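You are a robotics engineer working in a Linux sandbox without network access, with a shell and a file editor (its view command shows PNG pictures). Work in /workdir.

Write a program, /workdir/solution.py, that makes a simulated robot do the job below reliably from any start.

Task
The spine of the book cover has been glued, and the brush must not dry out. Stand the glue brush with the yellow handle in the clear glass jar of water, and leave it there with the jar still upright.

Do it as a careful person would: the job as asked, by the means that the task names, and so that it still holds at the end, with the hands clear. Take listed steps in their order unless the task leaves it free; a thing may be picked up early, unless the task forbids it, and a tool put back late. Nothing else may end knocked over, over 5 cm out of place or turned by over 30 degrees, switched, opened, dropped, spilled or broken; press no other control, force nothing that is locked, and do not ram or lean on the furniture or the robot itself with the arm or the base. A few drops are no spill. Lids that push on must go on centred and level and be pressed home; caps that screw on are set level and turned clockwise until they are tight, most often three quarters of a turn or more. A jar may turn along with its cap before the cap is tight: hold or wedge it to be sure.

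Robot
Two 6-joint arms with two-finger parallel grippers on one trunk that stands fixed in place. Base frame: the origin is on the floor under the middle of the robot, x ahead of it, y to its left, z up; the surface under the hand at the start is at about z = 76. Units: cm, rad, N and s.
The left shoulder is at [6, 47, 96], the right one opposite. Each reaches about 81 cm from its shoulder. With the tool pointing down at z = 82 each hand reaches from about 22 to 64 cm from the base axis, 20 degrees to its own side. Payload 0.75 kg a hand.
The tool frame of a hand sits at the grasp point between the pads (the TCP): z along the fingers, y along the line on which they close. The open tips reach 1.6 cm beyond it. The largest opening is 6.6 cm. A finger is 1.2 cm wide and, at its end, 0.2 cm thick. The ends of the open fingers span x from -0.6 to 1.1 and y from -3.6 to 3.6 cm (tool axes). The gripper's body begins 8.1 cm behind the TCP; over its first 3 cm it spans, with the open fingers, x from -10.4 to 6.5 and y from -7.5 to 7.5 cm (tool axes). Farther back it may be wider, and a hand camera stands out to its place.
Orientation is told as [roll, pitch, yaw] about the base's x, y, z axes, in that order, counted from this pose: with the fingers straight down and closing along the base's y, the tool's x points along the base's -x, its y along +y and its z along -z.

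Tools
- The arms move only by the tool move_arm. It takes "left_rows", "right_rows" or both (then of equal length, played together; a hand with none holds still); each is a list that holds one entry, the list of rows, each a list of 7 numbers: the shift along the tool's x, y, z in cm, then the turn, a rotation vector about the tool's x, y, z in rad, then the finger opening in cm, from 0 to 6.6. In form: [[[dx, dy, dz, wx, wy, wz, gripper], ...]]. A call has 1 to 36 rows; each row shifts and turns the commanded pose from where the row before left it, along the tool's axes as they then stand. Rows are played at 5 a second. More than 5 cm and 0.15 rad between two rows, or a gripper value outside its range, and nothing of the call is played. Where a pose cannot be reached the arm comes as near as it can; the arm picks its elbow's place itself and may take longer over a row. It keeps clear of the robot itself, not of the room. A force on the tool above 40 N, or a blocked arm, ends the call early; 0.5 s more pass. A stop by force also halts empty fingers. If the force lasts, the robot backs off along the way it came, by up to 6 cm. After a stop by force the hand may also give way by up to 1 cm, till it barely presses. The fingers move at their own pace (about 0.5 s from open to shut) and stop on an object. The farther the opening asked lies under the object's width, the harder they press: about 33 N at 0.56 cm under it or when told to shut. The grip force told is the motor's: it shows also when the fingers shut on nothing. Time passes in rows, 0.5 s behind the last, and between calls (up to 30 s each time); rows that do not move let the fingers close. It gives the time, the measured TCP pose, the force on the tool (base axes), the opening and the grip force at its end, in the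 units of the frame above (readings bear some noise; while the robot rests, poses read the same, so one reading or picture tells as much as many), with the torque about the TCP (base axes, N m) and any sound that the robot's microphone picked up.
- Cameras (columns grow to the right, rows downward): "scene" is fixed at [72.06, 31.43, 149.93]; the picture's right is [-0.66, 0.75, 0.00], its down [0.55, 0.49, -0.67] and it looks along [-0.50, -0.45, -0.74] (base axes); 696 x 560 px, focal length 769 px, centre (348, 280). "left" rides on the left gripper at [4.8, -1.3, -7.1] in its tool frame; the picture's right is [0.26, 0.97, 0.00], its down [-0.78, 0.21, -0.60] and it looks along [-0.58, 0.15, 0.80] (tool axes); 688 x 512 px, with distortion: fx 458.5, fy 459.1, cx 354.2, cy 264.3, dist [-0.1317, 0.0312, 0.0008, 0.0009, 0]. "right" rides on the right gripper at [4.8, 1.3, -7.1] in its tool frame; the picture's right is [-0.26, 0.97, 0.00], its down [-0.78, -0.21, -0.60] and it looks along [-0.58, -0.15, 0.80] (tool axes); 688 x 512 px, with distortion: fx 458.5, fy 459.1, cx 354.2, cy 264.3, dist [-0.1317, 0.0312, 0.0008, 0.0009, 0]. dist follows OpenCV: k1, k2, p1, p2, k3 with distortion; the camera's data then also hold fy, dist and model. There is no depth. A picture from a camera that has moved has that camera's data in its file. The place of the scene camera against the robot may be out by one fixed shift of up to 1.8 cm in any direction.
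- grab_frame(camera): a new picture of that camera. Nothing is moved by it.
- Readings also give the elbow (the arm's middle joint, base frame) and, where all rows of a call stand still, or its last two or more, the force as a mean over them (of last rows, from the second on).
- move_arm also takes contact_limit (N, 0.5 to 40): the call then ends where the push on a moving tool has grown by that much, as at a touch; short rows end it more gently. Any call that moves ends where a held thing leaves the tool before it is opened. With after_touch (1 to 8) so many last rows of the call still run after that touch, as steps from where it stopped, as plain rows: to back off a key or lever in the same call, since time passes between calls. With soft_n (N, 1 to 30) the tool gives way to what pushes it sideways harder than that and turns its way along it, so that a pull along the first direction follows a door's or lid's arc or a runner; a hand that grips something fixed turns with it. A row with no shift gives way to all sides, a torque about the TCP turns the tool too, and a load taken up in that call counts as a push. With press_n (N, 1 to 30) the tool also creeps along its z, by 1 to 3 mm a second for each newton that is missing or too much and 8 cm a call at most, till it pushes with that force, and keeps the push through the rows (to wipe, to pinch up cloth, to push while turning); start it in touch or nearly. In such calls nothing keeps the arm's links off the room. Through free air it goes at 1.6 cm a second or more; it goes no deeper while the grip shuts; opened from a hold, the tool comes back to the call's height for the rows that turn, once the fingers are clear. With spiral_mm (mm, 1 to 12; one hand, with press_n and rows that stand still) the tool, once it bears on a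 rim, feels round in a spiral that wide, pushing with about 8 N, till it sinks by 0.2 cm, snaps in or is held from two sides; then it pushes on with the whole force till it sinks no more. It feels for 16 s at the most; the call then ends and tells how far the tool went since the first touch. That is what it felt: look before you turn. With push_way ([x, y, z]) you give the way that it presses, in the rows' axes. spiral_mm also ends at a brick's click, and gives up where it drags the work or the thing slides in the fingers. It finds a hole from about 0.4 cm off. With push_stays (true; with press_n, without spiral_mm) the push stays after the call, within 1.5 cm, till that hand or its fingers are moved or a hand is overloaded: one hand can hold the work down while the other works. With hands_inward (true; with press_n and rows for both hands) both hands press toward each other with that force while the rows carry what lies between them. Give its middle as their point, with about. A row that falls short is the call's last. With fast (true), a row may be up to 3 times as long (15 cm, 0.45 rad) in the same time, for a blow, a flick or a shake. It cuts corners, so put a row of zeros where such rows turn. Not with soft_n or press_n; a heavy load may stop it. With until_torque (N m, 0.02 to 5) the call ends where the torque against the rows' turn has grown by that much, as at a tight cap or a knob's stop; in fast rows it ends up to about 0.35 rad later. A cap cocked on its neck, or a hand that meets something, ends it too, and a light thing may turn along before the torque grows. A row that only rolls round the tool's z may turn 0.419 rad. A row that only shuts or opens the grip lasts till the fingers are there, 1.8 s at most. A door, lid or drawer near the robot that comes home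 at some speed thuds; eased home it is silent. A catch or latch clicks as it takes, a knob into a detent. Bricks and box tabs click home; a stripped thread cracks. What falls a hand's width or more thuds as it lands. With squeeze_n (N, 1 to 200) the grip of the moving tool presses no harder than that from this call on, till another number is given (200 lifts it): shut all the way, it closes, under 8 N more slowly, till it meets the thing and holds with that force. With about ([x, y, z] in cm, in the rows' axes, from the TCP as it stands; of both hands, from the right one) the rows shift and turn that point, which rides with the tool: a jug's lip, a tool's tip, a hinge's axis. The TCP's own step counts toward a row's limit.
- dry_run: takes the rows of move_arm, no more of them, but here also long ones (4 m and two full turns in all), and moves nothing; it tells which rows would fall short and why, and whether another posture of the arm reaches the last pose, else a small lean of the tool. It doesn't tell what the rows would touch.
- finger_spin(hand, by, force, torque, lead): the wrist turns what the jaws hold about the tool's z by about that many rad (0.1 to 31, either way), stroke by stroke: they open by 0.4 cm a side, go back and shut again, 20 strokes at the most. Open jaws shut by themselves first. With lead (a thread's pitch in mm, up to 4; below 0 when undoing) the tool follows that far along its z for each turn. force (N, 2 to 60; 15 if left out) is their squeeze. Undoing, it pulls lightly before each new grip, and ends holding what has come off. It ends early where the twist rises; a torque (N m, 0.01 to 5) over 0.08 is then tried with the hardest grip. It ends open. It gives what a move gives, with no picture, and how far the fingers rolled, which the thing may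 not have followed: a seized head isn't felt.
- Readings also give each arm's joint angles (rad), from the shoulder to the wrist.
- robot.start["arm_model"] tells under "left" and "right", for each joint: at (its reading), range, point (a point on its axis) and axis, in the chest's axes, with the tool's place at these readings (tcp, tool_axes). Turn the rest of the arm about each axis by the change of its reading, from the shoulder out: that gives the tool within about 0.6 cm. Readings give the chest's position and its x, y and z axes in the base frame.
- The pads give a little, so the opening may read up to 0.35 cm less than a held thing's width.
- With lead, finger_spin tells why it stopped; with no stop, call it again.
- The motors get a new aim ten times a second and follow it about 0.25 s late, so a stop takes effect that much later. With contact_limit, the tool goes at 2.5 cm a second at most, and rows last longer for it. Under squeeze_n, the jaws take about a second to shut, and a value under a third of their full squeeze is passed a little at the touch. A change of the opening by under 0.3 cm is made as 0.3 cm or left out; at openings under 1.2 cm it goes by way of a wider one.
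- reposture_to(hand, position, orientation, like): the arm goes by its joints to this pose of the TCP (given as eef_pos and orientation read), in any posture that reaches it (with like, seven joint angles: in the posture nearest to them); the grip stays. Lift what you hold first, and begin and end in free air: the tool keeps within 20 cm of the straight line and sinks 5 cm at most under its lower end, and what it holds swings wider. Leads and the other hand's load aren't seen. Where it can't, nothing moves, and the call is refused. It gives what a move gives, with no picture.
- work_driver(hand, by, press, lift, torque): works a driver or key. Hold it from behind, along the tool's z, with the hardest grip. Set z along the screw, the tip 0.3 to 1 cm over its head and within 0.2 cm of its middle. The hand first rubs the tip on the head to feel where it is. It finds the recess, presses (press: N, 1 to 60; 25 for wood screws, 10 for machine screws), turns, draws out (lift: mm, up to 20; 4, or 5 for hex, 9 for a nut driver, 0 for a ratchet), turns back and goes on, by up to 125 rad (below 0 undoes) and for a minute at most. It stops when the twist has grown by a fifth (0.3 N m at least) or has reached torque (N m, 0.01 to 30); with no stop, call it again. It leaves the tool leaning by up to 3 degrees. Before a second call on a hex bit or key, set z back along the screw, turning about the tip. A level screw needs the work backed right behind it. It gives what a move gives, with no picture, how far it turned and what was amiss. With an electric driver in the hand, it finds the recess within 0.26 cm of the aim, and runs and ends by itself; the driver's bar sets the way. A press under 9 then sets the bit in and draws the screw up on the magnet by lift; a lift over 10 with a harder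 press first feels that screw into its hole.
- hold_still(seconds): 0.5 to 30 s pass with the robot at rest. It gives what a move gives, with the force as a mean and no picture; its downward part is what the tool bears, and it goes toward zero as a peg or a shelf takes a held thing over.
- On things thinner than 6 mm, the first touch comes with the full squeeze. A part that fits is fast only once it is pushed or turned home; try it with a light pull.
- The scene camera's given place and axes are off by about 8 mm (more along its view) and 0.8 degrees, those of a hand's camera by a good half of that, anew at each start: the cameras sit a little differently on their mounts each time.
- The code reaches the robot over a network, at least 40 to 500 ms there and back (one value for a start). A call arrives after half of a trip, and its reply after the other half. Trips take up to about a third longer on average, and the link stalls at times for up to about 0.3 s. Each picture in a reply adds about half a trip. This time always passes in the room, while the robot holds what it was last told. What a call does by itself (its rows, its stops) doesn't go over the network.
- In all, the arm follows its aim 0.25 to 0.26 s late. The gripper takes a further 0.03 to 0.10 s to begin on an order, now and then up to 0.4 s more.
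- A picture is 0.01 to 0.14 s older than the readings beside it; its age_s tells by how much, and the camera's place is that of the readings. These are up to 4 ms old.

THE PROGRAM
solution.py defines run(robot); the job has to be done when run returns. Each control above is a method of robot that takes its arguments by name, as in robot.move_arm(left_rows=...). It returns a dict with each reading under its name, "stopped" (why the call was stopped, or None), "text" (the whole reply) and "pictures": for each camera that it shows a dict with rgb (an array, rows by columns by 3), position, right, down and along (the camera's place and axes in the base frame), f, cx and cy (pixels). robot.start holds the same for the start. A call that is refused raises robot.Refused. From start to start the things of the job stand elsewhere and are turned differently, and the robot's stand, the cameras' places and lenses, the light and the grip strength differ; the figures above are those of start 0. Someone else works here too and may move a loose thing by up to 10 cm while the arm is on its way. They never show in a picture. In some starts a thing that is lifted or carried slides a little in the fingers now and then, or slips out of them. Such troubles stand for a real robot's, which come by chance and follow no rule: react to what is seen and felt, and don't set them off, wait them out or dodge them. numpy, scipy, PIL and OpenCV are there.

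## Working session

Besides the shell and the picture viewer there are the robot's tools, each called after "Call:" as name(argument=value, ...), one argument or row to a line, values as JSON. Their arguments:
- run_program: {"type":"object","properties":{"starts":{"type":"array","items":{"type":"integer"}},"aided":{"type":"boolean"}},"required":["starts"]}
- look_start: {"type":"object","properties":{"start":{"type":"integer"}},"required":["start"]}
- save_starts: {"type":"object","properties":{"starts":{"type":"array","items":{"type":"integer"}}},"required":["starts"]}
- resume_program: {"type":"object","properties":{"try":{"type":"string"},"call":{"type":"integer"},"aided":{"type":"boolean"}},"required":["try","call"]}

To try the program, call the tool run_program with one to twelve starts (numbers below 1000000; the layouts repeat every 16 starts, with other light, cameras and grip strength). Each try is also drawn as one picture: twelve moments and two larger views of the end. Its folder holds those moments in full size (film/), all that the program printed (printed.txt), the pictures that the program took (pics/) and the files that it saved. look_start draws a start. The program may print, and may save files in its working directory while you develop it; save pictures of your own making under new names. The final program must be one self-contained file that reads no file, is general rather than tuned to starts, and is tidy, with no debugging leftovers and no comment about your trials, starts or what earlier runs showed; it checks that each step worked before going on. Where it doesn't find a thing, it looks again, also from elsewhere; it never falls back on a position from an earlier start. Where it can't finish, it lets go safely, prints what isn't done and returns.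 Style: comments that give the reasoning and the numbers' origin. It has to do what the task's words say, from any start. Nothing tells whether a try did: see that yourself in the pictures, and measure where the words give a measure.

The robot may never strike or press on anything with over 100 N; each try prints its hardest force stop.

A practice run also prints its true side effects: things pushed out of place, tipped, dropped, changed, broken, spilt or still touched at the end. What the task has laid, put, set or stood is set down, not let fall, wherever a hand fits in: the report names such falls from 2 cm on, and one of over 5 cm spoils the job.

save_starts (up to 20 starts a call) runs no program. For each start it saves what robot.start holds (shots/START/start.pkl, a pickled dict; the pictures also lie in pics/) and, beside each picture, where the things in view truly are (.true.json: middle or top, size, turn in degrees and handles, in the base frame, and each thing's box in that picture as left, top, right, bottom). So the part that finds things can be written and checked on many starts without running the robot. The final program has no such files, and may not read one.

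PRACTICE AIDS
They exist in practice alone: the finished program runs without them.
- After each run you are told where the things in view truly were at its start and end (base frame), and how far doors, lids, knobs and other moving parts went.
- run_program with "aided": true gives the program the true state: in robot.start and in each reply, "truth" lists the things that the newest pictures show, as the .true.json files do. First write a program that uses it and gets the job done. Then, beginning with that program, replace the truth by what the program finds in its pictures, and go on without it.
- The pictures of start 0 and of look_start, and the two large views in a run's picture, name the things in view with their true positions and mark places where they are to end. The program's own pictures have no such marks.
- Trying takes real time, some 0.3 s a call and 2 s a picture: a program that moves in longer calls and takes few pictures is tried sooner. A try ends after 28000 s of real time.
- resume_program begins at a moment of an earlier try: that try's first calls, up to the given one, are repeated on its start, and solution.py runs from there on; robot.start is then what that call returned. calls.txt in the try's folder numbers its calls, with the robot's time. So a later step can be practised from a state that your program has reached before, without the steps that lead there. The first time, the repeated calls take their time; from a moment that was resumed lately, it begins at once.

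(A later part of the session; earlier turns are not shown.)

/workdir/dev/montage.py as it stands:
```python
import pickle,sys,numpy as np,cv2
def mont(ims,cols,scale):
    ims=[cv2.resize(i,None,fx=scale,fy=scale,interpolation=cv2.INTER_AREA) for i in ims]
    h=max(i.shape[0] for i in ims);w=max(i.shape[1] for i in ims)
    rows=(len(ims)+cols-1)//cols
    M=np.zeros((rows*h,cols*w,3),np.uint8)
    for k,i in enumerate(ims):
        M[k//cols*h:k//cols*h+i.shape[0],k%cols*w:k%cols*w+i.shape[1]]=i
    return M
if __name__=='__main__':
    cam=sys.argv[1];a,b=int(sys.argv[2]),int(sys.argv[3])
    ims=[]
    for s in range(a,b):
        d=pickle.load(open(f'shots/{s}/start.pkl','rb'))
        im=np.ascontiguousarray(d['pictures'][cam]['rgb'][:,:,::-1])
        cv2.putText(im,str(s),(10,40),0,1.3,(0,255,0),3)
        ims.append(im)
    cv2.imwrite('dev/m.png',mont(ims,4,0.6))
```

View /workdir/dev/m.png

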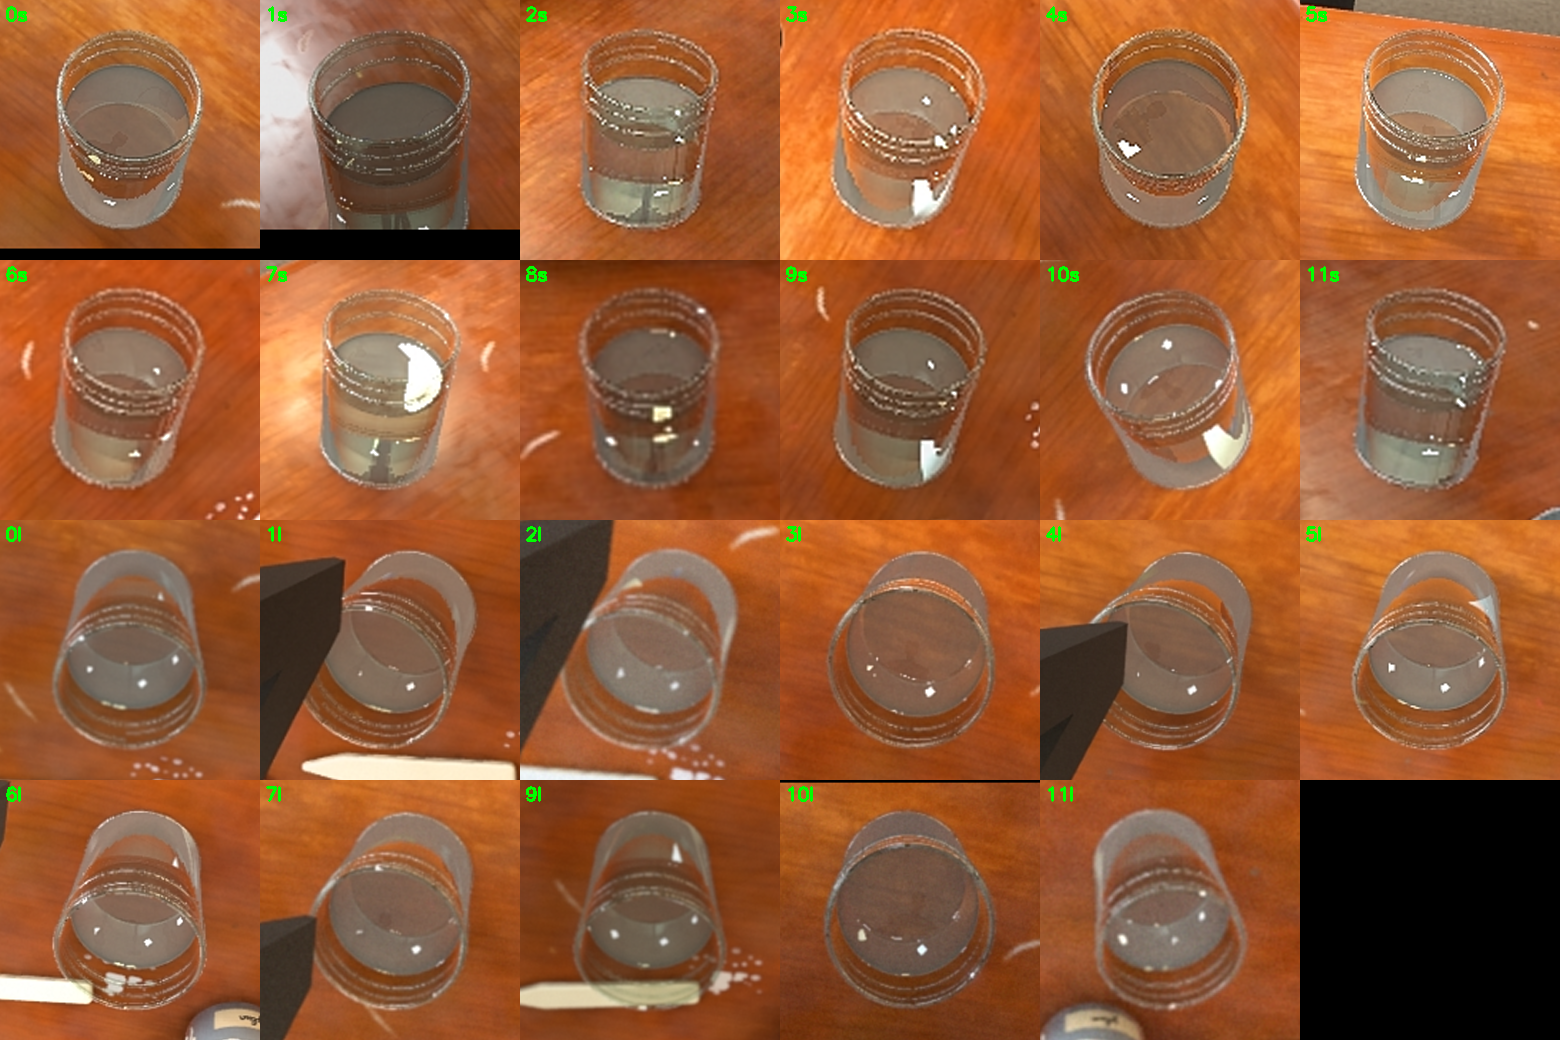

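```bash
cd /workdir; cat > solution.py <<'E'
import numpy as np, pickle, time
from scipy.spatial.transform import Rotation as Rot
R0=np.diag([-1.,1,-1])
def pose(r,h):
    return np.array(r[h+'_eef_pos']), Rot.from_euler('xyz',r[h+'_orientation']).as_matrix()@R0
def rows(p,R,p1,R1,g,step=3,ang=.12):
    w=Rot.from_matrix(R.T@R1).as_rotvec()
    n=int(max(1,np.ceil(np.linalg.norm(p1-p)/step),np.ceil(np.linalg.norm(w)/ang)))
    out=[]
    for i in range(n):
        Ri=R@Rot.from_rotvec(w*i/n).as_matrix()
        out.append([*(Ri.T@(p1-p)/n),*(w/n),g])
    return [[float(x) for x in r] for r in out]
def run(robot):
    log=[robot.start]
    print([m for m in dir(robot) if not m.startswith('_')])
    h='right'
    p,R=pose(robot.start,h)
    def show(tag,r):
        log.append(r)
        pp,RR=pose(r,h)
        print(tag,r['t'],'err',(pp-p).round(2),np.degrees(Rot.from_matrix(RR@R.T).as_rotvec()).round(2),r[h+'_contact_force'],r[h+'_width'],r[h+'_joint angles'],r['stopped'],list(r.get('pictures',{})))
    r=robot.move_arm(right_rows=[[[0,0,0,0,0,0,6.6]]]);show('zero',r);print(r['text']);print(list(r))
    for i in range(3):
        r=robot.move_arm(right_rows=[[[0,0,0,0,0,0,6.6]]]);show('zero',r)
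    r=robot.grab_frame(camera='right');print(r['text'],list(r))
    r=robot.dry_run(right_rows=[[[-60,0,0,0,0,0,6.6]]]);print(r)
    r=robot.dry_run(right_rows=[[[-6,0,0,0,0,0,6.6]]]);print(r)
    for p1,e,g in [((36,-13,96),(0,.4,0),6.6),((38,-13,90),(0,0,0),4),((38,-13,90),(0,0,1.0),3),((38,-13,90),(0,0,2),2),((38,-13,90),(0,-.5,3),0),((38,-13,90),(0,-.5,3.6),3),((39,-13,84),(0,-.5,3.54),3),((38,0,98),(0,.5,3.54),3),((41,10,100),(0,.8,3.8),3)]:
        R1=Rot.from_euler('xyz',e).as_matrix()@R0;p1=np.array(p1,float)
        r=robot.move_arm(right_rows=[rows(p,R,p1,R1,g)]);p,R=p1,R1;show(str((p1,e)),r)
        r=robot.hold_still(seconds=0.5);show('  still',r)
        log.append(robot.grab_frame(camera='right'))
    print(r['text'])
    pickle.dump(log,open('log.pkl','wb'))
E
```

```text
(no output)
```

Call:
run_program(
  starts=[0],
  aided=true,
)

```text
start 0: the program ran to its end; ended at 36 s after 34 calls; force stops 0; side effects: none; picture: runs/002_start0/film.png
truly, at the start (base frame, cm): glue brush middle [38.4, -13.3, 76.4], turned -157.0 degrees; water jar middle [43.3, 13.0, 80.8], turned 11.0 degrees; eraser middle [58.0, -9.0, 76.6], turned -65.0 degrees; grey board middle [59.5, -25.5, 76.1], turned -4.0 degrees; pencil middle [63.5, -7.5, 76.4], turned -96.0 degrees
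truly, at the end (base frame, cm): glue brush middle [38.4, -13.3, 76.4], turned -157.0 degrees; water jar middle [43.3, 13.0, 80.8], turned 11.0 degrees; bone folder middle [60.5, 10.2, 76.3], turned -78.0 degrees; eraser middle [58.0, -9.0, 76.6], turned -65.0 degrees; pencil middle [63.5, -7.5, 76.4], turned -96.0 degrees; glue pot middle [60.5, 28.5, 78.3], turned -90.0 degrees; foil sheet middle [72.4, 26.4, 76.1], its own corners [[67.6, 34.0, 76.1], [67.3, 19.0, 76.0], [77.3, 18.9, 76.0], [77.6, 33.8, 76.1]], 100% lying open
817, 0.475, 0.0, 1.468, 0.0, 1.216, -1.175] None []
  still 18.0 err [-0.09 -0.08 -0.93] [-0.79  0.77 -0.52] [9.1, 9.8, -1.8] 2.0 [0.817, 0.475, 0.0, 1.47, -0.002, 1.216, -1.176] None []
(array([ 38., -13.,  90.]), (0, -0.5, 3)) 21.0 err [-0.09  0.02  0.19] [-0.05 -0.34  0.  ] [-19.2, -14.2, -2.1] 0.0 [0.67, 0.688, 0.0, 1.14, 0.351, 1.663, -2.361] None []
  still 22.2 err [-0.08  0.06  0.21] [ 0.08 -0.18  0.06] [-10.7, -6.7, -0.2] 0.0 [0.668, 0.689, 0.0, 1.136, 0.354, 1.665, -2.363] None []
(array([ 38., -13.,  90.]), (0, -0.5, 3.6)) 24.4 err [ 0.   -0.04  0.22] [ 0.29 -0.24 -0.24] [-20.7, -20.8, -3.0] 3.0 [0.754, 0.815, 0.0, 0.902, 0.152, 1.894, -2.831] None []
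  still 25.6 err [ 0.04 -0.04  0.27] [ 0.24 -0.26 -0.1 ] [-20.7, -20.1, -1.7] 3.0 [0.754, 0.817, 0.0, 0.899, 0.148, 1.897, -2.831] None []
(array([ 39., -13.,  84.]), (0, -0.5, 3.54)) 27.2 err [0.05 0.2  0.71] [ 0.5  -0.28  0.56] [0.6, 1.8, 3.8] 3.0 [0.737, 0.908, 0.0, 0.915, 0.162, 1.784, -2.819] None []
  still 28.4 err [0.07 0.22 0.54] [ 0.53 -0.34  0.28] [6.0, 5.4, 4.8] 3.0 [0.737, 0.908, 0.0, 0.918, 0.162, 1.778, -2.815] None []
(array([38.,  0., 98.]), (0, 0.5, 3.54)) 31.2 err [ 0.01 -0.09 -1.47] [-1.42  1.01 -0.13] [11.8, 21.2, 1.4] 3.0 [1.077, 0.515, 0.0, 1.22, -0.349, 1.061, -2.347] None []
  still 32.4 err [ 0.03 -0.08 -1.43] [-1.38  0.78 -0.04] [10.6, 19.0, 2.2] 3.0 [1.079, 0.515, 0.0, 1.22, -0.353, 1.059, -2.347] None []
(array([ 41.,  10., 100.]), (0, 0.8, 3.8)) 34.2 err [-0.52 -2.53 -0.24] [-2.25  3.25 -3.46] [-8.8, -21.6, -4.0] 3.0 [1.107, 0.632, 0.0, 1.007, -0.435, 0.883, -2.463] None []
  still 35.4 err [-0.47 -2.5  -0.21] [-2.19  3.01 -3.43] [-7.0, -16.7, -2.6] 3.0 [1.107, 0.634, 0.0, 1.007, -0.436, 0.881, -2.463] None []
t: 35.4
left_eef_pos: [27.22, 10.38, 109.48]
left_orientation: [0.017, 0.002, 0.001]
left_contact_force: [-0.9, 2.4, -0.3]
left_mean force: [0.02, 2.56, 0.55]
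left_torque: [-0.49, -0.14, 0.0]
left_width: 6.53
left_gripper_force: 0.0
left_joint angles: [1.047, 0.251, 0.0, 1.122, -0.005, 1.785, 1.047]
left_elbow: [12.6, 35.5, 123.6]
right_eef_pos: [40.53, 7.5, 99.79]
right_orientation: [0.0, 0.735, -2.543]
right_contact_force: [-7.0, -16.7, -2.6]
right_mean force: [-7.75, -17.75, -2.11]
right_torque: [-0.39, 0.26, -0.23]
right_width: 3.0
right_gripper_force: 0.1
right_joint angles: [1.107, 0.634, 0.0, 1.007, -0.436, 0.881, -2.463]
right_elbow: [16.11, -26.79, 116.7]
chest position: [-0.01, -0.0, 96.0]
chest axes: [[1.0, 0.0, 0.0], [0.0, 1.0, 0.0], [0.0, 0.0, 1.0]]
```

```bash
cd /workdir; ls runs/002_start0 runs/002_start0/pics | head -40; cut -c1-1200 runs/002_start0/printed.txt | grep -v '^left_\|^right_\|^chest' | head -24; cat runs/002_start0/calls.txt | cut -c1-150 | tail -5; python3 -c "
import pickle
l=pickle.load(open('runs/002_start0/log.pkl','rb'));print(l[-3]['text'][-900:]); print(l[-1].keys())"
```

```text
runs/002_start0:
calls.txt
film
film.png
log.pkl
pics
printed.txt
solution.py

runs/002_start0/pics:
000_left.json
000_left.png
000_right.json
000_right.png
000_scene.json
000_scene.png
005_right.json
005_right.png
011_right.json
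011_right.png
014_right.json
014_right.png
018_right.json
018_right.png
022_right.json
022_right.png
025_right.json
025_right.png
029_right.json
029_right.png
032_right.json
032_right.png
036_right.json
036_right.png
039_right.json
039_right.png
['Refused', 'start']
zero 0.8 err [0.   0.   0.01] [0. 0. 0.] [-3.1, -5.5, -3.9] 6.59 [0.895, 0.232, 0.0, 1.332, -0.002, 1.59, 0.894] None []
t: 0.8
right joints allow a turn about the tool's z of: [2.094, -3.84]
['stopped', 'text', 't', 'left_eef_pos', 'left_orientation', 'left_contact_force', 'left_mean force', 'left_torque', 'left_width', 'left_gripper_force', 'left_joint angles', 'left_elbow', 'right_eef_pos', 'right_orientation', 'right_contact_force', 'right_mean force', 'right_torque', 'right_width', 'right_gripper_force', 'right_joint angles', 'right_elbow', "right joints allow a turn about the tool's z of", 'chest position', 'chest axes', 'truth', 'pictures']
zero 1.7 err [0.   0.   0.01] [0. 0. 0.] [-2.2, -4.3, -3.8] 6.59 [0.895, 0.232, 0.0, 1.332, -0.002, 1.59, 0.894] None []
zero 2.6 err [0.   0.01 0.02] [0. 0. 0.] [-2.8, -4.3, -2.8] 6.59 [0.895, 0.232, 0.0, 1.332, -0.002, 1.59, 0.894] None []
zero 3.5 err [0.   0.01 0.03] [0. 0. 0.] [-2.8, -4.4, -3.6] 6.59 [0.895, 0.232, 0.0, 1.332, -0.002, 1.592, 0.894] None []
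taken ['stopped', 'text', 'taken', 'truth', 'pictures']
{'stopped': None, 'text': 'right hand would fall short: row 1 (row 1: the arm is stretched; short by 44.4 cm and 0.0 rad; no clear posture reaches the last pose from here)', 'right hand would fall short': 'row 1 (row 1: the arm is stretched; short by 44.4 cm and 0.0 rad; no clear posture reaches the last pose from here)', 'truth': [{'name': 'glue brush', 'centre': [38.4, -13.3, 76.4], 'size': [18.6, 1.1, 0.8], 'yaw': -157.0, 'tilt': 0, 'foot_top_z': [76.0, 76.8]}, {'name': 'water jar', 'centre': [43.3, 13.0, 80.8], 'size': [7.6, 7.4, 9.5], 'yaw': 11.0, 'tilt': 0, 'foot_top_z': [76.0, 85.5]}, {'name': 'eraser', 'centre': [58.0, -9.0, 76.6], 'size': [6.2, 2.2, 1.2], 'yaw': -65.0, 'tilt': 0, 'foot_top_z': [76.0, 77.2]}, {'name': 'grey board', 'centre': [59.5, -25.5, 76.1], 'size': [10.5, 14.8, 0.2], 'yaw': -4.0, 'tilt': 0, 'foot_top_z': [76.0, 76.2]}, {'name': 'pencil', 'centre': [63.5, -7.5, 76.4], 'size': [17.2, 0.8, 0.8], 'yaw': -96.0, 'tilt': 0, 'foot_top_z': [76.0, 76.8]}], 'pictures': {}}
{'stopped': None, 'text': 'every row is in reach', 'every row is in reach': '', 'truth': [{'name': 'glue brush', 'centre': [38.4, -13.3, 76.4], 'size': [18.6, 1.1, 0.8], 'yaw': -157.0, 'tilt': 0, 'foot_top_z': [76.0, 76.8]}, {'name': 'water jar', 'centre': [43.3, 13.0, 80.8], 'size': [7.6, 7.4, 9.5], 'yaw': 11.0, 'tilt': 0, 'foot_top_z': [76.0, 85.5]}, {'name': 'eraser', 'centre': [58.0, -9.0, 76.6], 'size': [6.2, 2.2, 1.2], 'yaw': -65.0, 'tilt': 0, 'foot_top_z': [76.0, 77.2]}, {'name': 'grey board', 'centre': [59.5, -25.5, 76.1], 'size': [10.5, 14.8, 0.2], 'yaw': -4.0, 'tilt': 0, 'foot_top_z': [76.0, 76.2]}, {'name': 'pencil', 'centre': [63.5, -7.5, 76.4], 'size': [17.2, 0.8, 0.8], 'yaw': -96.0, 'tilt': 0, 'foot_top_z': [76.0,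 76.8]}], 'pictures': {}}
(array([ 36., -13.,  96.]), (0, 0.4, 0)) 5.7 err [-0.18  0.04  0.28] [ 0.11 -0.74 -0.04] [-17.8, -15.7, -6.3] 6.59 [0.738, 0.55, 0.0, 1.145, 0.264, 1.735, 0.742] None []
  still 6.9 err [-0.13  0.04  0.23] [ 0.21 -0.34 -0.09] [-17.1, -14.2, -5.4] 6.59 [0.735, 0.553, 0.0, 1.14, 0.269, 1.738, 0.74] None []
(array([ 38., -13.,  90.]), (0, 0, 0)) 8.7 err [-0.09  0.06 -0.99] [-0.69  1.2   0.01] [14.8, 15.2, -1.9] 4.0 [0.815, 0.48, 0.0, 1.461, 0.009, 1.223, 0.81] None []
  still 9.9 err [-0.07  0.01 -1.  ] [-0.69  0.8   0.06] [14.2, 13.8, -0.7] 4.0 [0.815, 0.478, 0.0, 1.466, 0.003, 1.216, 0.812] None []
(array([ 38., -13.,  90.]), (0, 0, 1.0)) 12.8 err [-0.07 -0.04 -0.98] [-0.72  0.68 -0.69] [10.4, 10.2, -2.1] 3.0 [0.817, 0.476, 0.0, 1.468, 0.0, 1.216, -0.173] None []
  still 14.0 err [-0.08 -0.04 -0.96] [-0.72  0.67 -0.52] [8.5, 9.4, -1.8] 3.0 [0.817, 0.476, 0.0, 1.468, 0.0, 1.216, -0.175] None []
(array([ 38., -13.,  90.]), (0, 0, 2)) 16.8 err [-0.08 -0.07 -0.94] [-0.79  0.77 -0.58] [10.2, 10.2, -2.1] 2.0 [0.817, 0.475, 0.0, 1.468, 0.0, 1.216, -1.175] None []
  still 18.0 err [-0.09 -0.08 -0.93] [-0.79  0.77 -0.52] [9.1, 9.8, -1.8] 2.0 [0.817, 0.475, 0.0, 1.47, -0.002, 1.216, -1.176] None []
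(array([ 38., -13.,  90.]), (0, -0.5, 3)) 21.0 err [-0.09  0.02  0.19] [-0.05 -0.34  0.  ] [-19.2, -14.2, -2.1] 0.0 [0.67, 0.688, 0.0, 1.14, 0.351, 1.663, -2.361] None []
  still 22.2 err [-0.08  0.06  0.21] [ 0.08 -0.18  0.06] [-10.7, -6.7, -0.2] 0.0 [0.668, 0.689, 0.0, 1.136, 0.354, 1.665, -2.363] None []
(array([ 38., -13.,  90.]), (0, -0.5, 3.6)) 24.4 err [ 0.   -0.04  0.22] [ 0.29 -0.24 -0.24] [-20.7, -20.8, -3.0] 3.0 [0.754, 0.815, 0.0, 0.902, 0.152, 1.894, -2.831] None []
  still 25.6 err [ 0.04 -0.04  0.27] [ 0.24 -0.26 -0.1 ] [-20.7, -20.1, -1.7] 3.0 [0.754, 0.817, 0.0, 0.899, 0.148, 1.897, -2.831] None []
(array([ 39., -13.,  84.]), (0, -0.5, 3.54)) 27.2 err [0.05 0.2  0.71] [ 0.5  -0.28  0.56] [0.6, 1.8, 3.8] 3.0 [0.737, 0.908, 0.0, 0.915, 0.162, 1.784, -2.819] None []
30 32.4 s hold_still
31 32.6 s grab_frame
32 34.2 s move_arm
33 35.4 s hold_still
34 35.6 s grab_frame
t: 34.2
left_eef_pos: [27.22, 10.37, 109.47]
left_orientation: [0.016, 0.002, 0.001]
left_contact_force: [0.1, 3.1, 0.6]
left_torque: [-0.51, -0.11, 0.0]
left_width: 6.53
left_gripper_force: 0.0
left_joint angles: [1.049, 0.251, 0.0, 1.122, -0.005, 1.784, 1.047]
left_elbow: [12.6, 35.5, 123.6]
right_eef_pos: [40.48, 7.47, 99.76]
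right_orientation: [-0.002, 0.731, -2.545]
right_contact_force: [-8.8, -21.6, -4.0]
right_torque: [-0.4, 0.24, -0.22]
right_width: 3.0
right_gripper_force: 0.0
right_joint angles: [1.107, 0.632, 0.0, 1.007, -0.435, 0.883, -2.463]
right_elbow: [16.11, -26.79, 116.7]
right hand out of reach, approached as far as the arm can: row 4 (row 4: the arm would meet the other arm; short by 2.1 cm and 0.07 rad)
right joints allow a turn about the tool's z of: [5.411, -0.524]
chest position: [-0.01, -0.0, 96.0]
chest axes: [[1.0, 0.0, 0.0], [0.0, 1.0, 0.0], [0.0, 0.0, 1.0]]
dict_keys(['stopped', 'text', 'taken', 'truth', 'pictures'])
```

View /workdir/runs/002_start0/film.png

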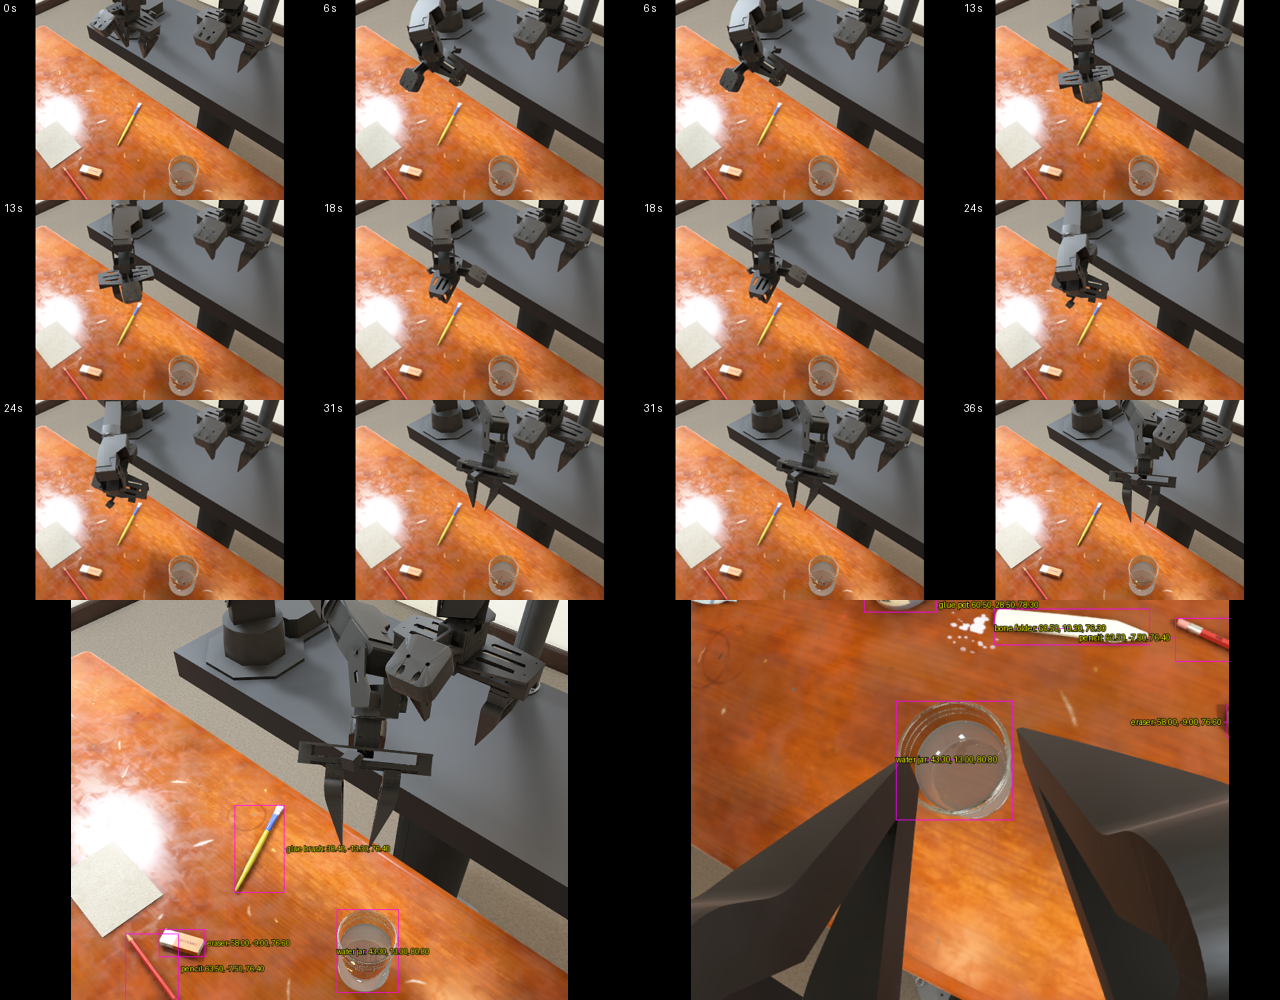

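```bash
cd /workdir; cat > dev/base.py <<'E'
import numpy as np, pickle, time, cv2
from scipy.spatial.transform import Rotation as Rot
R0=np.diag([-1.,1,-1])
def pose(r,h):
    return np.array(r[h+'_eef_pos']), Rot.from_euler('xyz',r[h+'_orientation']).as_matrix()@R0
def rows(p,R,p1,R1,g,step=3,ang=.12):
    w=Rot.from_matrix(R.T@R1).as_rotvec()
    n=int(max(1,np.ceil(np.linalg.norm(p1-p)/step),np.ceil(np.linalg.norm(w)/ang)))
    out=[]
    for i in range(n):
        Ri=R@Rot.from_rotvec(w*i/n).as_matrix()
        out.append([*(Ri.T@(p1-p)/n),*(w/n),g])
    return [[float(x) for x in r] for r in out]
def project(c,P):
    R=np.array([c['right'],c['down'],c['along']]);q=(np.asarray(P,float)-c['position'])@R.T
    x,y=q[...,0]/q[...,2],q[...,1]/q[...,2]
    k1,k2,p1,p2,k3=c.get('dist',np.zeros(5));r2=x*x+y*y;s=1+k1*r2+k2*r2*r2
    return np.stack([c['f']*(x*s+2*p1*x*y+p2*(r2+2*x*x))+c['cx'],c.get('fy',c['f'])*(y*s+p1*(r2+2*y*y)+2*p2*x*y)+c['cy']],-1)
E
cat dev/base.py > solution.py; cat >> solution.py <<'E'
def run(robot):
    log=[robot.start]
    cmd={h:pose(robot.start,h) for h in('left','right')}
    def go(h,p1,R1,g,step=3,tag='',**kw):
        p1=np.array(p1,float)
        if np.shape(R1)==(3,): R1=Rot.from_euler('xyz',R1).as_matrix()@R0
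        r=robot.move_arm(**{h+'_rows':[rows(*cmd[h],p1,R1,g,step)]},**kw);cmd[h]=(p1,R1)
        pp,RR=pose(r,h)
        print(tag,r['t'],pp,'err',(pp-p1).round(2),np.degrees(Rot.from_matrix(RR@R1.T).as_rotvec()).round(2),r[h+'_contact_force'],r[h+'_width'],r[h+'_gripper_force'],r['stopped'],[v for k,v in r.items() if 'reach' in k])
        log.append(r);return r
    def pics(*cs):
        for c in cs: log.append(robot.grab_frame(camera=c))
    b=[t for t in robot.start['truth'] if t['name']=='glue brush'][0]
    yaw=np.radians(b['yaw']);d=np.array([np.cos(yaw),np.sin(yaw),0]);g=np.array(b['centre'])-3.3*d
    go('left',(38,22,100),(0,-1.0,-1.83),6.6)
    go('right',(38,-15,92),(0,0,0),3);pics('left','scene')
    go('right',(38,-15,92),(0,0,1.57),3);pics('left','scene')
    go('right',(38,-5,100),(0,-1.57,1.57),3);pics('left','scene')
    go('left',(38,22,100),(0,-.5,-1.83),6.6)
    R=Rot.from_euler('xyz',(0,-.25,yaw+np.pi)).as_matrix()@R0
    go('right',g+[0,0,20],R,6.6);pics('right')
    go('right',g+[0,0,12],R,0);pics('right')
    go('right',g+[0,0,12],R,3);pics('right')
    go('right',g+[0,0,5],R,3);pics('right','left')
    for z in np.arange(4,-1.1,-.4):
        go('right',g+[0,0,z],R,3,step=.2,tag='%.1f'%z)
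    pics('right','left')
    go('right',g+[0,0,z+.4],R,3,step=.2,tag='up')
    go('right',g+[0,0,z+.4],R,0,tag='close');pics('right','left')
    go('right',g+[0,0,10],R,0,step=1);pics('right','left','scene')
    pickle.dump(log,open('log.pkl','wb'))
E
```

```text
(no output)
```

Call:
run_program(
  starts=[0],
  aided=true,
)

```text
start 0: the program ran to its end; ended at 50 s after 43 calls; force stops 0; side effects: none; picture: runs/003_start0/film.png
truly, at the start (base frame, cm): glue brush middle [38.4, -13.3, 76.4], turned -157.0 degrees; water jar middle [43.3, 13.0, 80.8], turned 11.0 degrees; eraser middle [58.0, -9.0, 76.6], turned -65.0 degrees; grey board middle [59.5, -25.5, 76.1], turned -4.0 degrees; pencil middle [63.5, -7.5, 76.4], turned -96.0 degrees
truly, at the end (base frame, cm): glue brush middle [35.5, -20.4, 76.4], turned -158.0 degrees; water jar middle [43.3, 13.0, 80.8], turned 11.0 degrees; eraser middle [58.0, -9.0, 76.6], turned -65.0 degrees; grey board middle [59.5, -25.5, 76.1], turned -4.0 degrees; pencil middle [63.5, -7.5, 76.4], turned -96.0 degrees; bone folder middle [60.5, 10.2, 76.3], turned -78.0 degrees; foil sheet middle [72.4, 26.4, 76.1], its own corners [[67.6, 34.0, 76.1], [67.3, 19.0, 76.0], [77.3, 18.9, 76.0], [77.6, 33.8, 76.1]], 100% lying open; iron weight middle [72.8, -38.8, 79.9], turned -90.0 degrees
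truly, parts that move: cover spine turns from 90 (shut) to 0 (open) degrees: -0 at the start, -0 to -0 on the way, -0 at the end
0.29  0.12] [5.3, 5.8, 5.3] 3.0 0.1 None []
 9.9 [ 37.98 -14.93  92.2 ] err [-0.02  0.07  0.2 ] [ 0.29 -0.12 -0.46] [-3.9, -4.5, 1.7] 3.0 0.1 None []
 14.1 [ 38.01  -5.07 100.67] err [ 0.01 -0.07  0.67] [-0.05 -0.67 -0.06] [0.5, -0.2, 4.9] 3.0 0.0 None []
 16.4 [37.82 22.14 98.92] err [-0.18  0.14 -1.08] [-0.04  2.18  0.1 ] [-0.5, 1.2, -7.1] 6.59 0.0 None []
 20.1 [ 41.27 -12.27  96.68] err [-0.17 -0.26  0.28] [ 0.74 -0.18 -0.04] [-12.5, -14.1, -4.5] 6.59 0.1 None []
 21.8 [ 41.55 -11.88  89.4 ] err [0.11 0.13 1.  ] [ 0.79 -0.16 -0.25] [4.4, 2.3, 6.2] 0.0 24.1 None []
 23.8 [ 41.56 -11.89  89.29] err [0.12 0.12 0.89] [ 0.73 -0.31 -0.28] [4.3, 4.6, 1.8] 3.0 0.0 None []
 25.4 [ 41.6  -11.7   82.17] err [0.16 0.31 0.77] [ 0.84 -0.27 -0.25] [3.5, 3.9, 5.2] 3.0 0.0 None []
4.0 27.7 [ 41.61 -11.69  81.24] err [0.17 0.32 0.84] [ 0.84 -0.27 -0.14] [2.9, 3.6, 5.7] 3.0 0.0 None []
3.6 29.0 [ 41.63 -11.71  80.83] err [0.19 0.3  0.83] [ 0.73 -0.31 -0.28] [3.5, 3.6, 6.3] 3.0 0.0 None []
3.2 30.1 [ 41.66 -11.67  80.45] err [0.22 0.34 0.85] [ 0.78 -0.42 -0.17] [3.9, 3.0, 5.5] 3.0 0.1 None []
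2.8 31.4 [ 41.65 -11.69  79.97] err [0.21 0.32 0.77] [ 0.73 -0.31 -0.17] [4.0, 4.0, 5.7] 3.0 0.1 None []
2.4 32.5 [ 41.67 -11.7   79.58] err [0.23 0.31 0.78] [ 0.73 -0.31 -0.17] [3.6, 3.1, 5.6] 3.0 0.2 None []
2.0 33.8 [ 41.63 -11.69  79.1 ] err [0.19 0.32 0.7 ] [ 0.69 -0.21 -0.17] [2.2, 1.9, 4.4] 3.0 0.0 None []
1.6 35.1 [ 41.57 -11.76  78.57] err [0.13 0.25 0.57] [ 0.42 -0.01 -0.21] [-2.4, -3.4, 4.9] 3.0 0.0 None []
1.2 36.2 [ 41.62 -11.71  78.29] err [0.18 0.3  0.69] [ 0.62 -0.18 -0.18] [0.4, 1.2, 4.6] 3.0 0.1 None []
0.8 37.5 [ 41.6  -11.71  77.89] err [0.16 0.3  0.69] [ 0.62 -0.18 -0.18] [-0.9, -1.5, 4.2] 3.0 0.0 None []
0.4 38.6 [ 41.61 -11.69  77.86] err [0.17 0.32 1.06] [ 0.62 -0.18 -0.18] [-3.0, -2.1, 10.1] 2.97 0.1 None []
0.0 39.9 [ 41.62 -11.66  77.85] err [0.18 0.35 1.45] [ 0.64 -0.23 -0.07] [-8.5, -7.8, 18.8] 2.94 0.1 None []
-0.4 41.2 [ 41.63 -11.65  77.86] err [0.19 0.36 1.86] [ 0.68 -0.33  0.11] [-11.0, -10.6, 25.6] 2.89 0.0 None []
-0.8 42.3 [ 41.69 -11.56  77.85] err [0.25 0.45 2.25] [ 0.69 -0.64  0.48] [-9.3, -9.1, 28.3] 2.89 0.0 None []
up 44.0 [ 41.71 -11.55  77.84] err [0.27 0.46 1.84] [ 0.74 -0.74  0.48] [-10.8, -11.1, 26.5] 2.89 0.0 None []
close 45.1 [ 41.35 -10.85  77.84] err [-0.09  1.16  1.84] [ 1.6  -1.06  0.49] [-7.9, 0.3, 19.5] 0.0 25.5 None []
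 48.7 [ 41.   -12.45  84.85] err [-0.44 -0.44 -1.55] [-1.24  1.34 -0.06] [-2.8, -2.3, -9.4] 0.0 25.8 None []
```

```bash
cd /workdir; cat > dev/show.py <<'E'
import sys,glob,cv2,os
from montage import mont
d=sys.argv[1];pat=sys.argv[2].split(',');cols=int(sys.argv[3]);sc=float(sys.argv[4])
fs=sorted(sum([glob.glob(f'{d}/pics/{p}.png') for p in pat],[]))
ims=[]
for f in fs:
    im=cv2.imread(f);cv2.putText(im,os.path.basename(f)[:-4],(5,30),0,1,(0,255,0),2);ims.append(im)
cv2.imwrite('dev/m.png',mont(ims,cols,sc))
E
ls runs/003_start0/pics/*.png | xargs -n1 basename | tr '\n' ' '; python3 dev/show.py runs/003_start0 '00[1-9]*,0[1-9]*' 4 0.6; python3 - <<'E'
import pickle
l=pickle.load(open('/workdir/runs/003_start0/log.pkl','rb'))
for r in l[:22]:
    print(r.get('t'),r.get('right_eef_pos'),[t['centre'] for t in r['truth'] if t['name']=='glue brush'],list(r['pictures']))
E
```

```text
000_left.png 000_right.png 000_scene.png 004_left.png 005_scene.png 007_left.png 008_scene.png 010_left.png 011_scene.png 015_right.png 017_right.png 019_right.png 022_right.png 023_left.png 039_right.png 040_left.png 044_right.png 045_left.png 048_right.png 049_left.png 050_scene.png 0.0 [32.58, -13.93, 104.05] [[38.4, -13.3, 76.4]] ['scene', 'right', 'left']
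4.0 [32.58, -13.92, 104.08] [[38.4, -13.3, 76.4]] []
5.8 [37.97, -14.79, 92.39] [[38.4, -13.3, 76.4]] []
None None [[38.4, -13.3, 76.4]] ['left']
None None [[38.4, -13.3, 76.4]] ['scene']
9.9 [37.98, -14.93, 92.2] [[38.4, -13.3, 76.4]] []
None None [[38.4, -13.3, 76.4]] ['left']
None None [[38.4, -13.3, 76.4]] ['scene']
14.1 [38.01, -5.07, 100.67] [[38.4, -13.3, 76.4]] []
None None [[38.4, -13.3, 76.4]] ['left']
None None [[38.4, -13.3, 76.4]] ['scene']
16.4 [37.99, -5.07, 100.68] [[38.4, -13.3, 76.4]] []
20.1 [41.27, -12.27, 96.68] [[38.4, -13.3, 76.4]] []
None None [[38.4, -13.3, 76.4]] ['right']
21.8 [41.55, -11.88, 89.4] [[38.4, -13.3, 76.4]] []
None None [[38.4, -13.3, 76.4]] ['right']
23.8 [41.56, -11.89, 89.29] [[38.4, -13.3, 76.4]] []
None None [[38.4, -13.3, 76.4]] ['right']
25.4 [41.6, -11.7, 82.17] [[38.4, -13.3, 76.4]] []
None None [[37.0, -16.8, 76.4]] ['right']
None None [[36.0, -19.2, 76.4]] ['left']
27.7 [41.61, -11.69, 81.24] [[35.5, -20.4, 76.4]] []
```

View /workdir/dev/m.png

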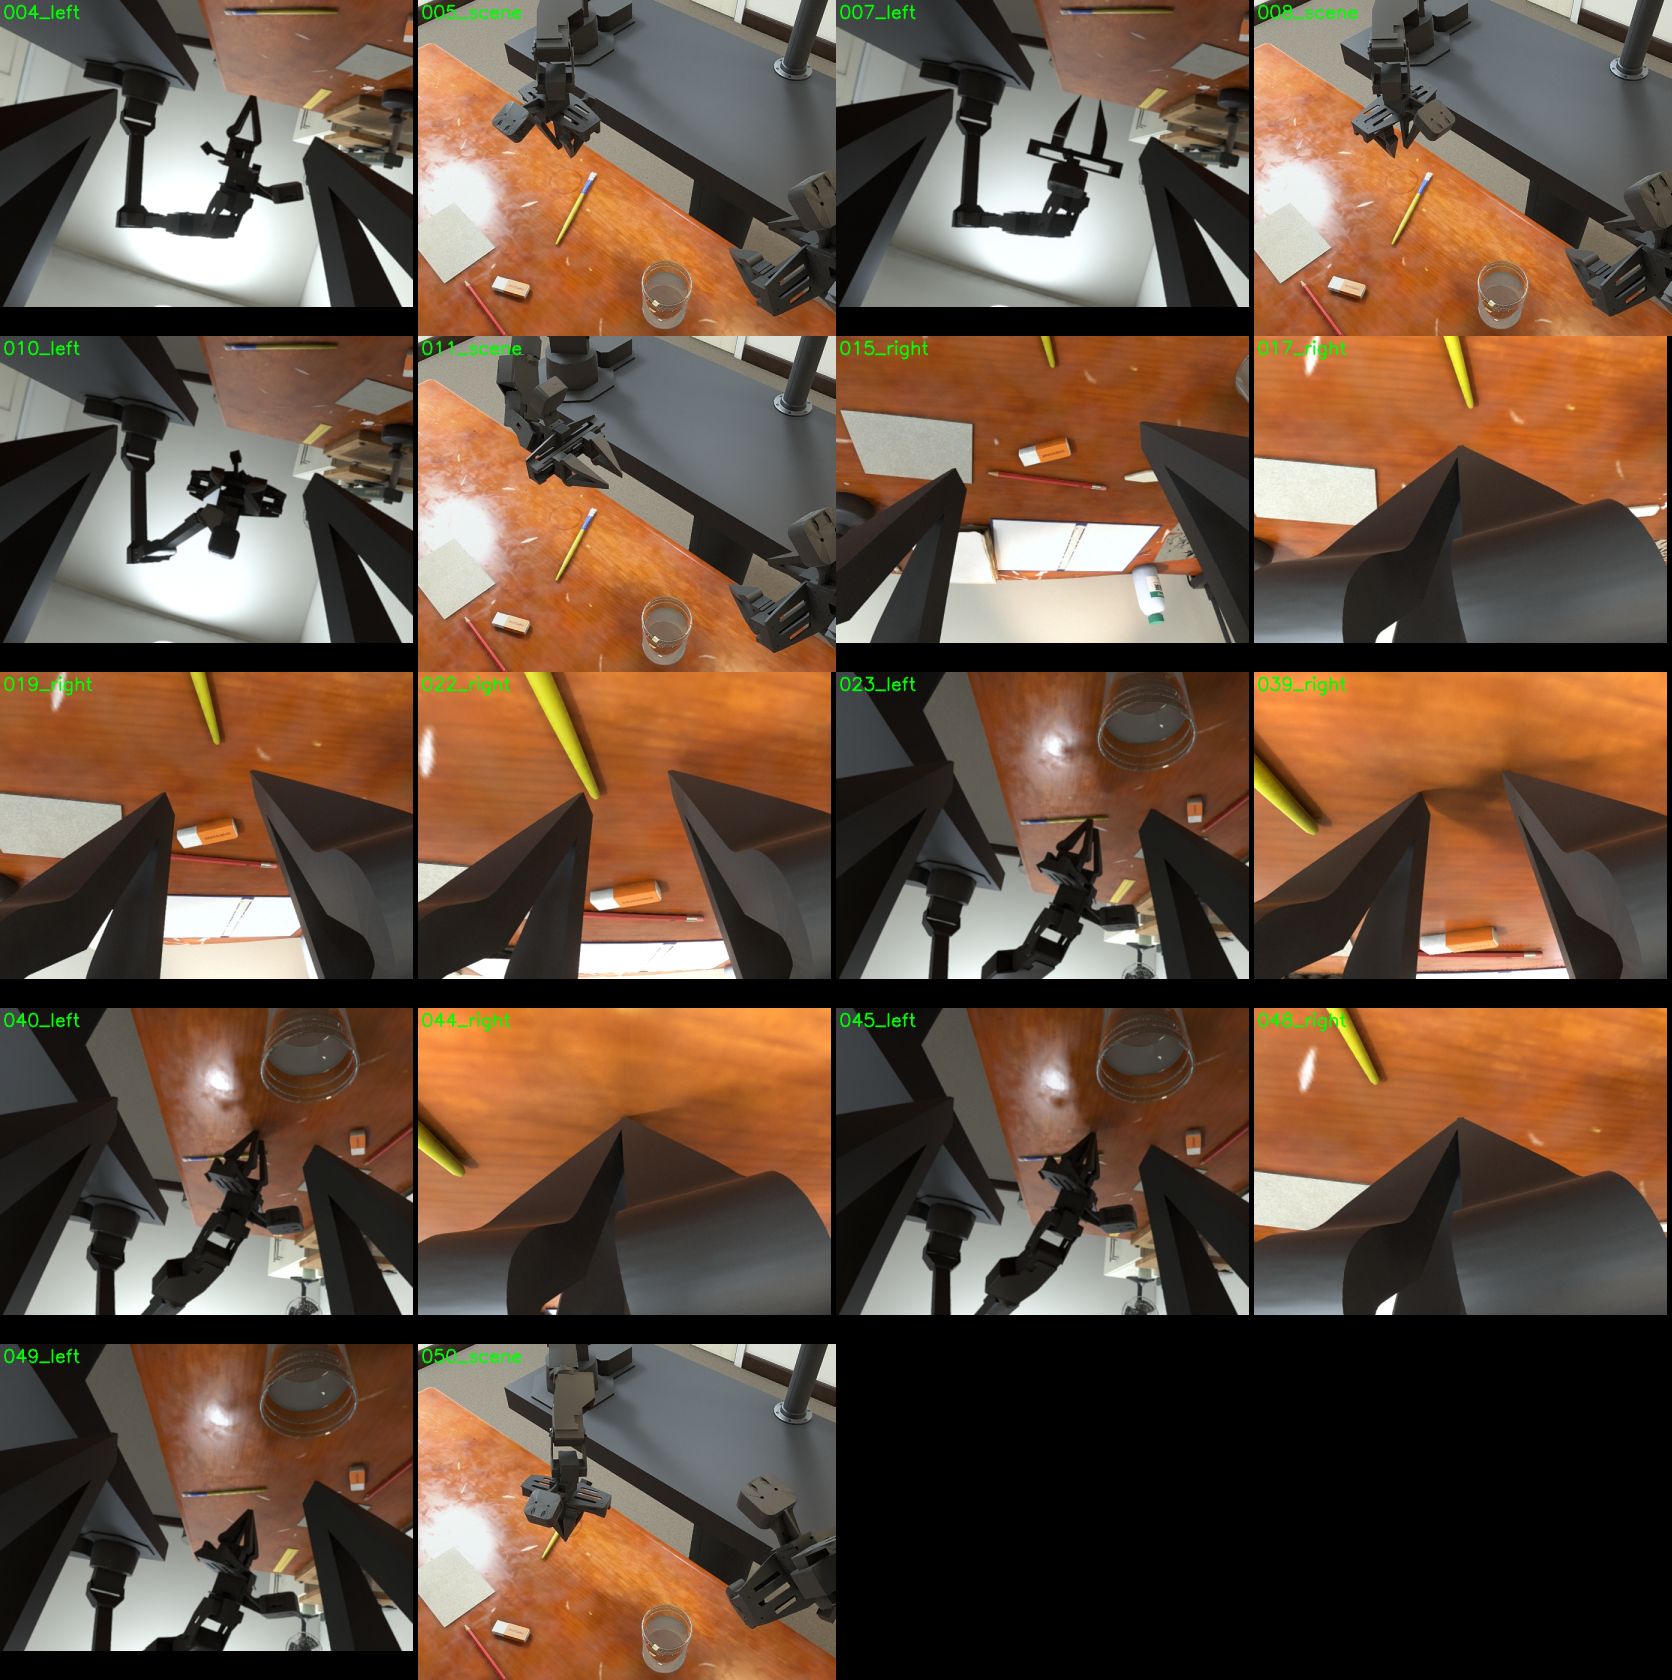

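```bash
cd /workdir; cat > dev/sil.py <<'E'
from base import *
from montage import mont
l=pickle.load(open('runs/003_start0/log.pkl','rb'))
ims=[]
for i,ax,off in((2,0,0),(5,1,0),(8,2,-10)):
    p,R=pose(l[i],'right');c=l[i+1]['pictures']['left']
    s=16
    u,v=np.meshgrid(np.arange(-17*s,17*s)/s,np.arange(-27*s,5*s)/s if ax<2 else np.arange(-16*s,16*s)/s)
    P=p+u[...,None]*R[:,ax]+v[...,None]*R[:,2] if ax<2 else p+u[...,None]*R[:,1]+v[...,None]*R[:,0]+off*R[:,2]
    q=project(c,P).astype(np.float32)
    im=cv2.remap((255*(c['rgb'][:,:,::-1]/255)**.5).astype(np.uint8),q[...,0],q[...,1],cv2.INTER_CUBIC)
    v0=27 if ax<2 else 16
    for k in range(-25,20,5):
        cv2.line(im,((k+17)*s,0),((k+17)*s,999),(0,255,0) if k else (0,0,255),1);cv2.line(im,(0,(k+v0)*s),(999,(k+v0)*s),(0,255,0) if k else (0,0,255),1)
    ims.append(im)
cv2.imwrite('dev/m.png',mont(ims,3,1))
E
python3 dev/sil.py
```

```text
(no output)
```

View /workdir/dev/m.png

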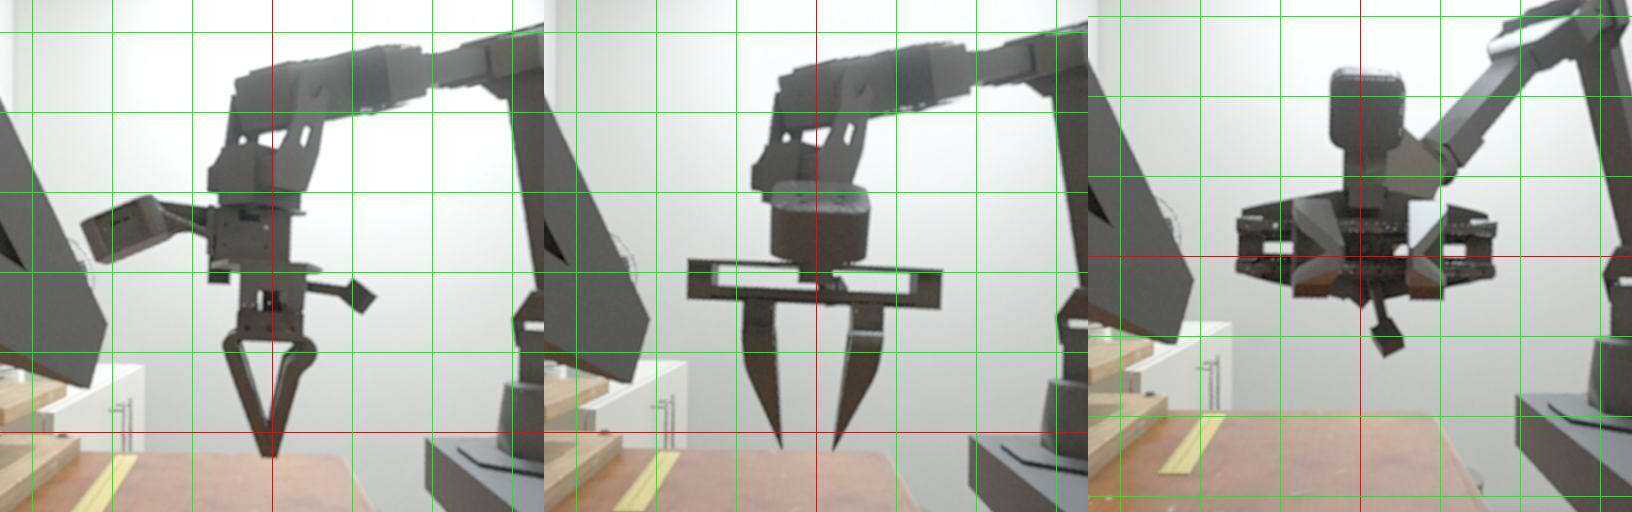

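Call:
save_starts(
  starts=[20,21,22,23,24,25,26,27,28,29,30,31,32,33,34,35,36,37,38,39],
)

```text
shots/20: start.pkl, pics/000_scene.true.json, pics/000_right.true.json, pics/000_left.true.json
shots/21: start.pkl, pics/000_scene.true.json, pics/000_right.true.json, pics/000_left.true.json
shots/22: start.pkl, pics/000_scene.true.json, pics/000_right.true.json, pics/000_left.true.json
shots/23: start.pkl, pics/000_scene.true.json, pics/000_right.true.json, pics/000_left.true.json
shots/24: start.pkl, pics/000_scene.true.json, pics/000_right.true.json, pics/000_left.true.json
shots/25: start.pkl, pics/000_scene.true.json, pics/000_right.true.json, pics/000_left.true.json
shots/26: start.pkl, pics/000_scene.true.json, pics/000_right.true.json, pics/000_left.true.json
shots/27: start.pkl, pics/000_scene.true.json, pics/000_right.true.json, pics/000_left.true.json
shots/28: start.pkl, pics/000_scene.true.json, pics/000_right.true.json, pics/000_left.true.json
shots/29: start.pkl, pics/000_scene.true.json, pics/000_right.true.json, pics/000_left.true.json
shots/30: start.pkl, pics/000_scene.true.json, pics/000_right.true.json, pics/000_left.true.json
shots/31: start.pkl, pics/000_scene.true.json, pics/000_right.true.json, pics/000_left.true.json
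shots/32: start.pkl, pics/000_scene.true.json, pics/000_right.true.json, pics/000_left.true.json
shots/33: start.pkl, pics/000_scene.true.json, pics/000_right.true.json, pics/000_left.true.json
shots/34: start.pkl, pics/000_scene.true.json, pics/000_right.true.json, pics/000_left.true.json
shots/35: start.pkl, pics/000_scene.true.json, pics/000_right.true.json, pics/000_left.true.json
shots/36: start.pkl, pics/000_scene.true.json, pics/000_right.true.json, pics/000_left.true.json
shots/37: start.pkl, pics/000_scene.true.json, pics/000_right.true.json, pics/000_left.true.json
shots/38: start.pkl, pics/000_scene.true.json, pics/000_right.true.json, pics/000_left.true.json
shots/39: start.pkl, pics/000_scene.true.json, pics/000_right.true.json, pics/000_left.true.json
```

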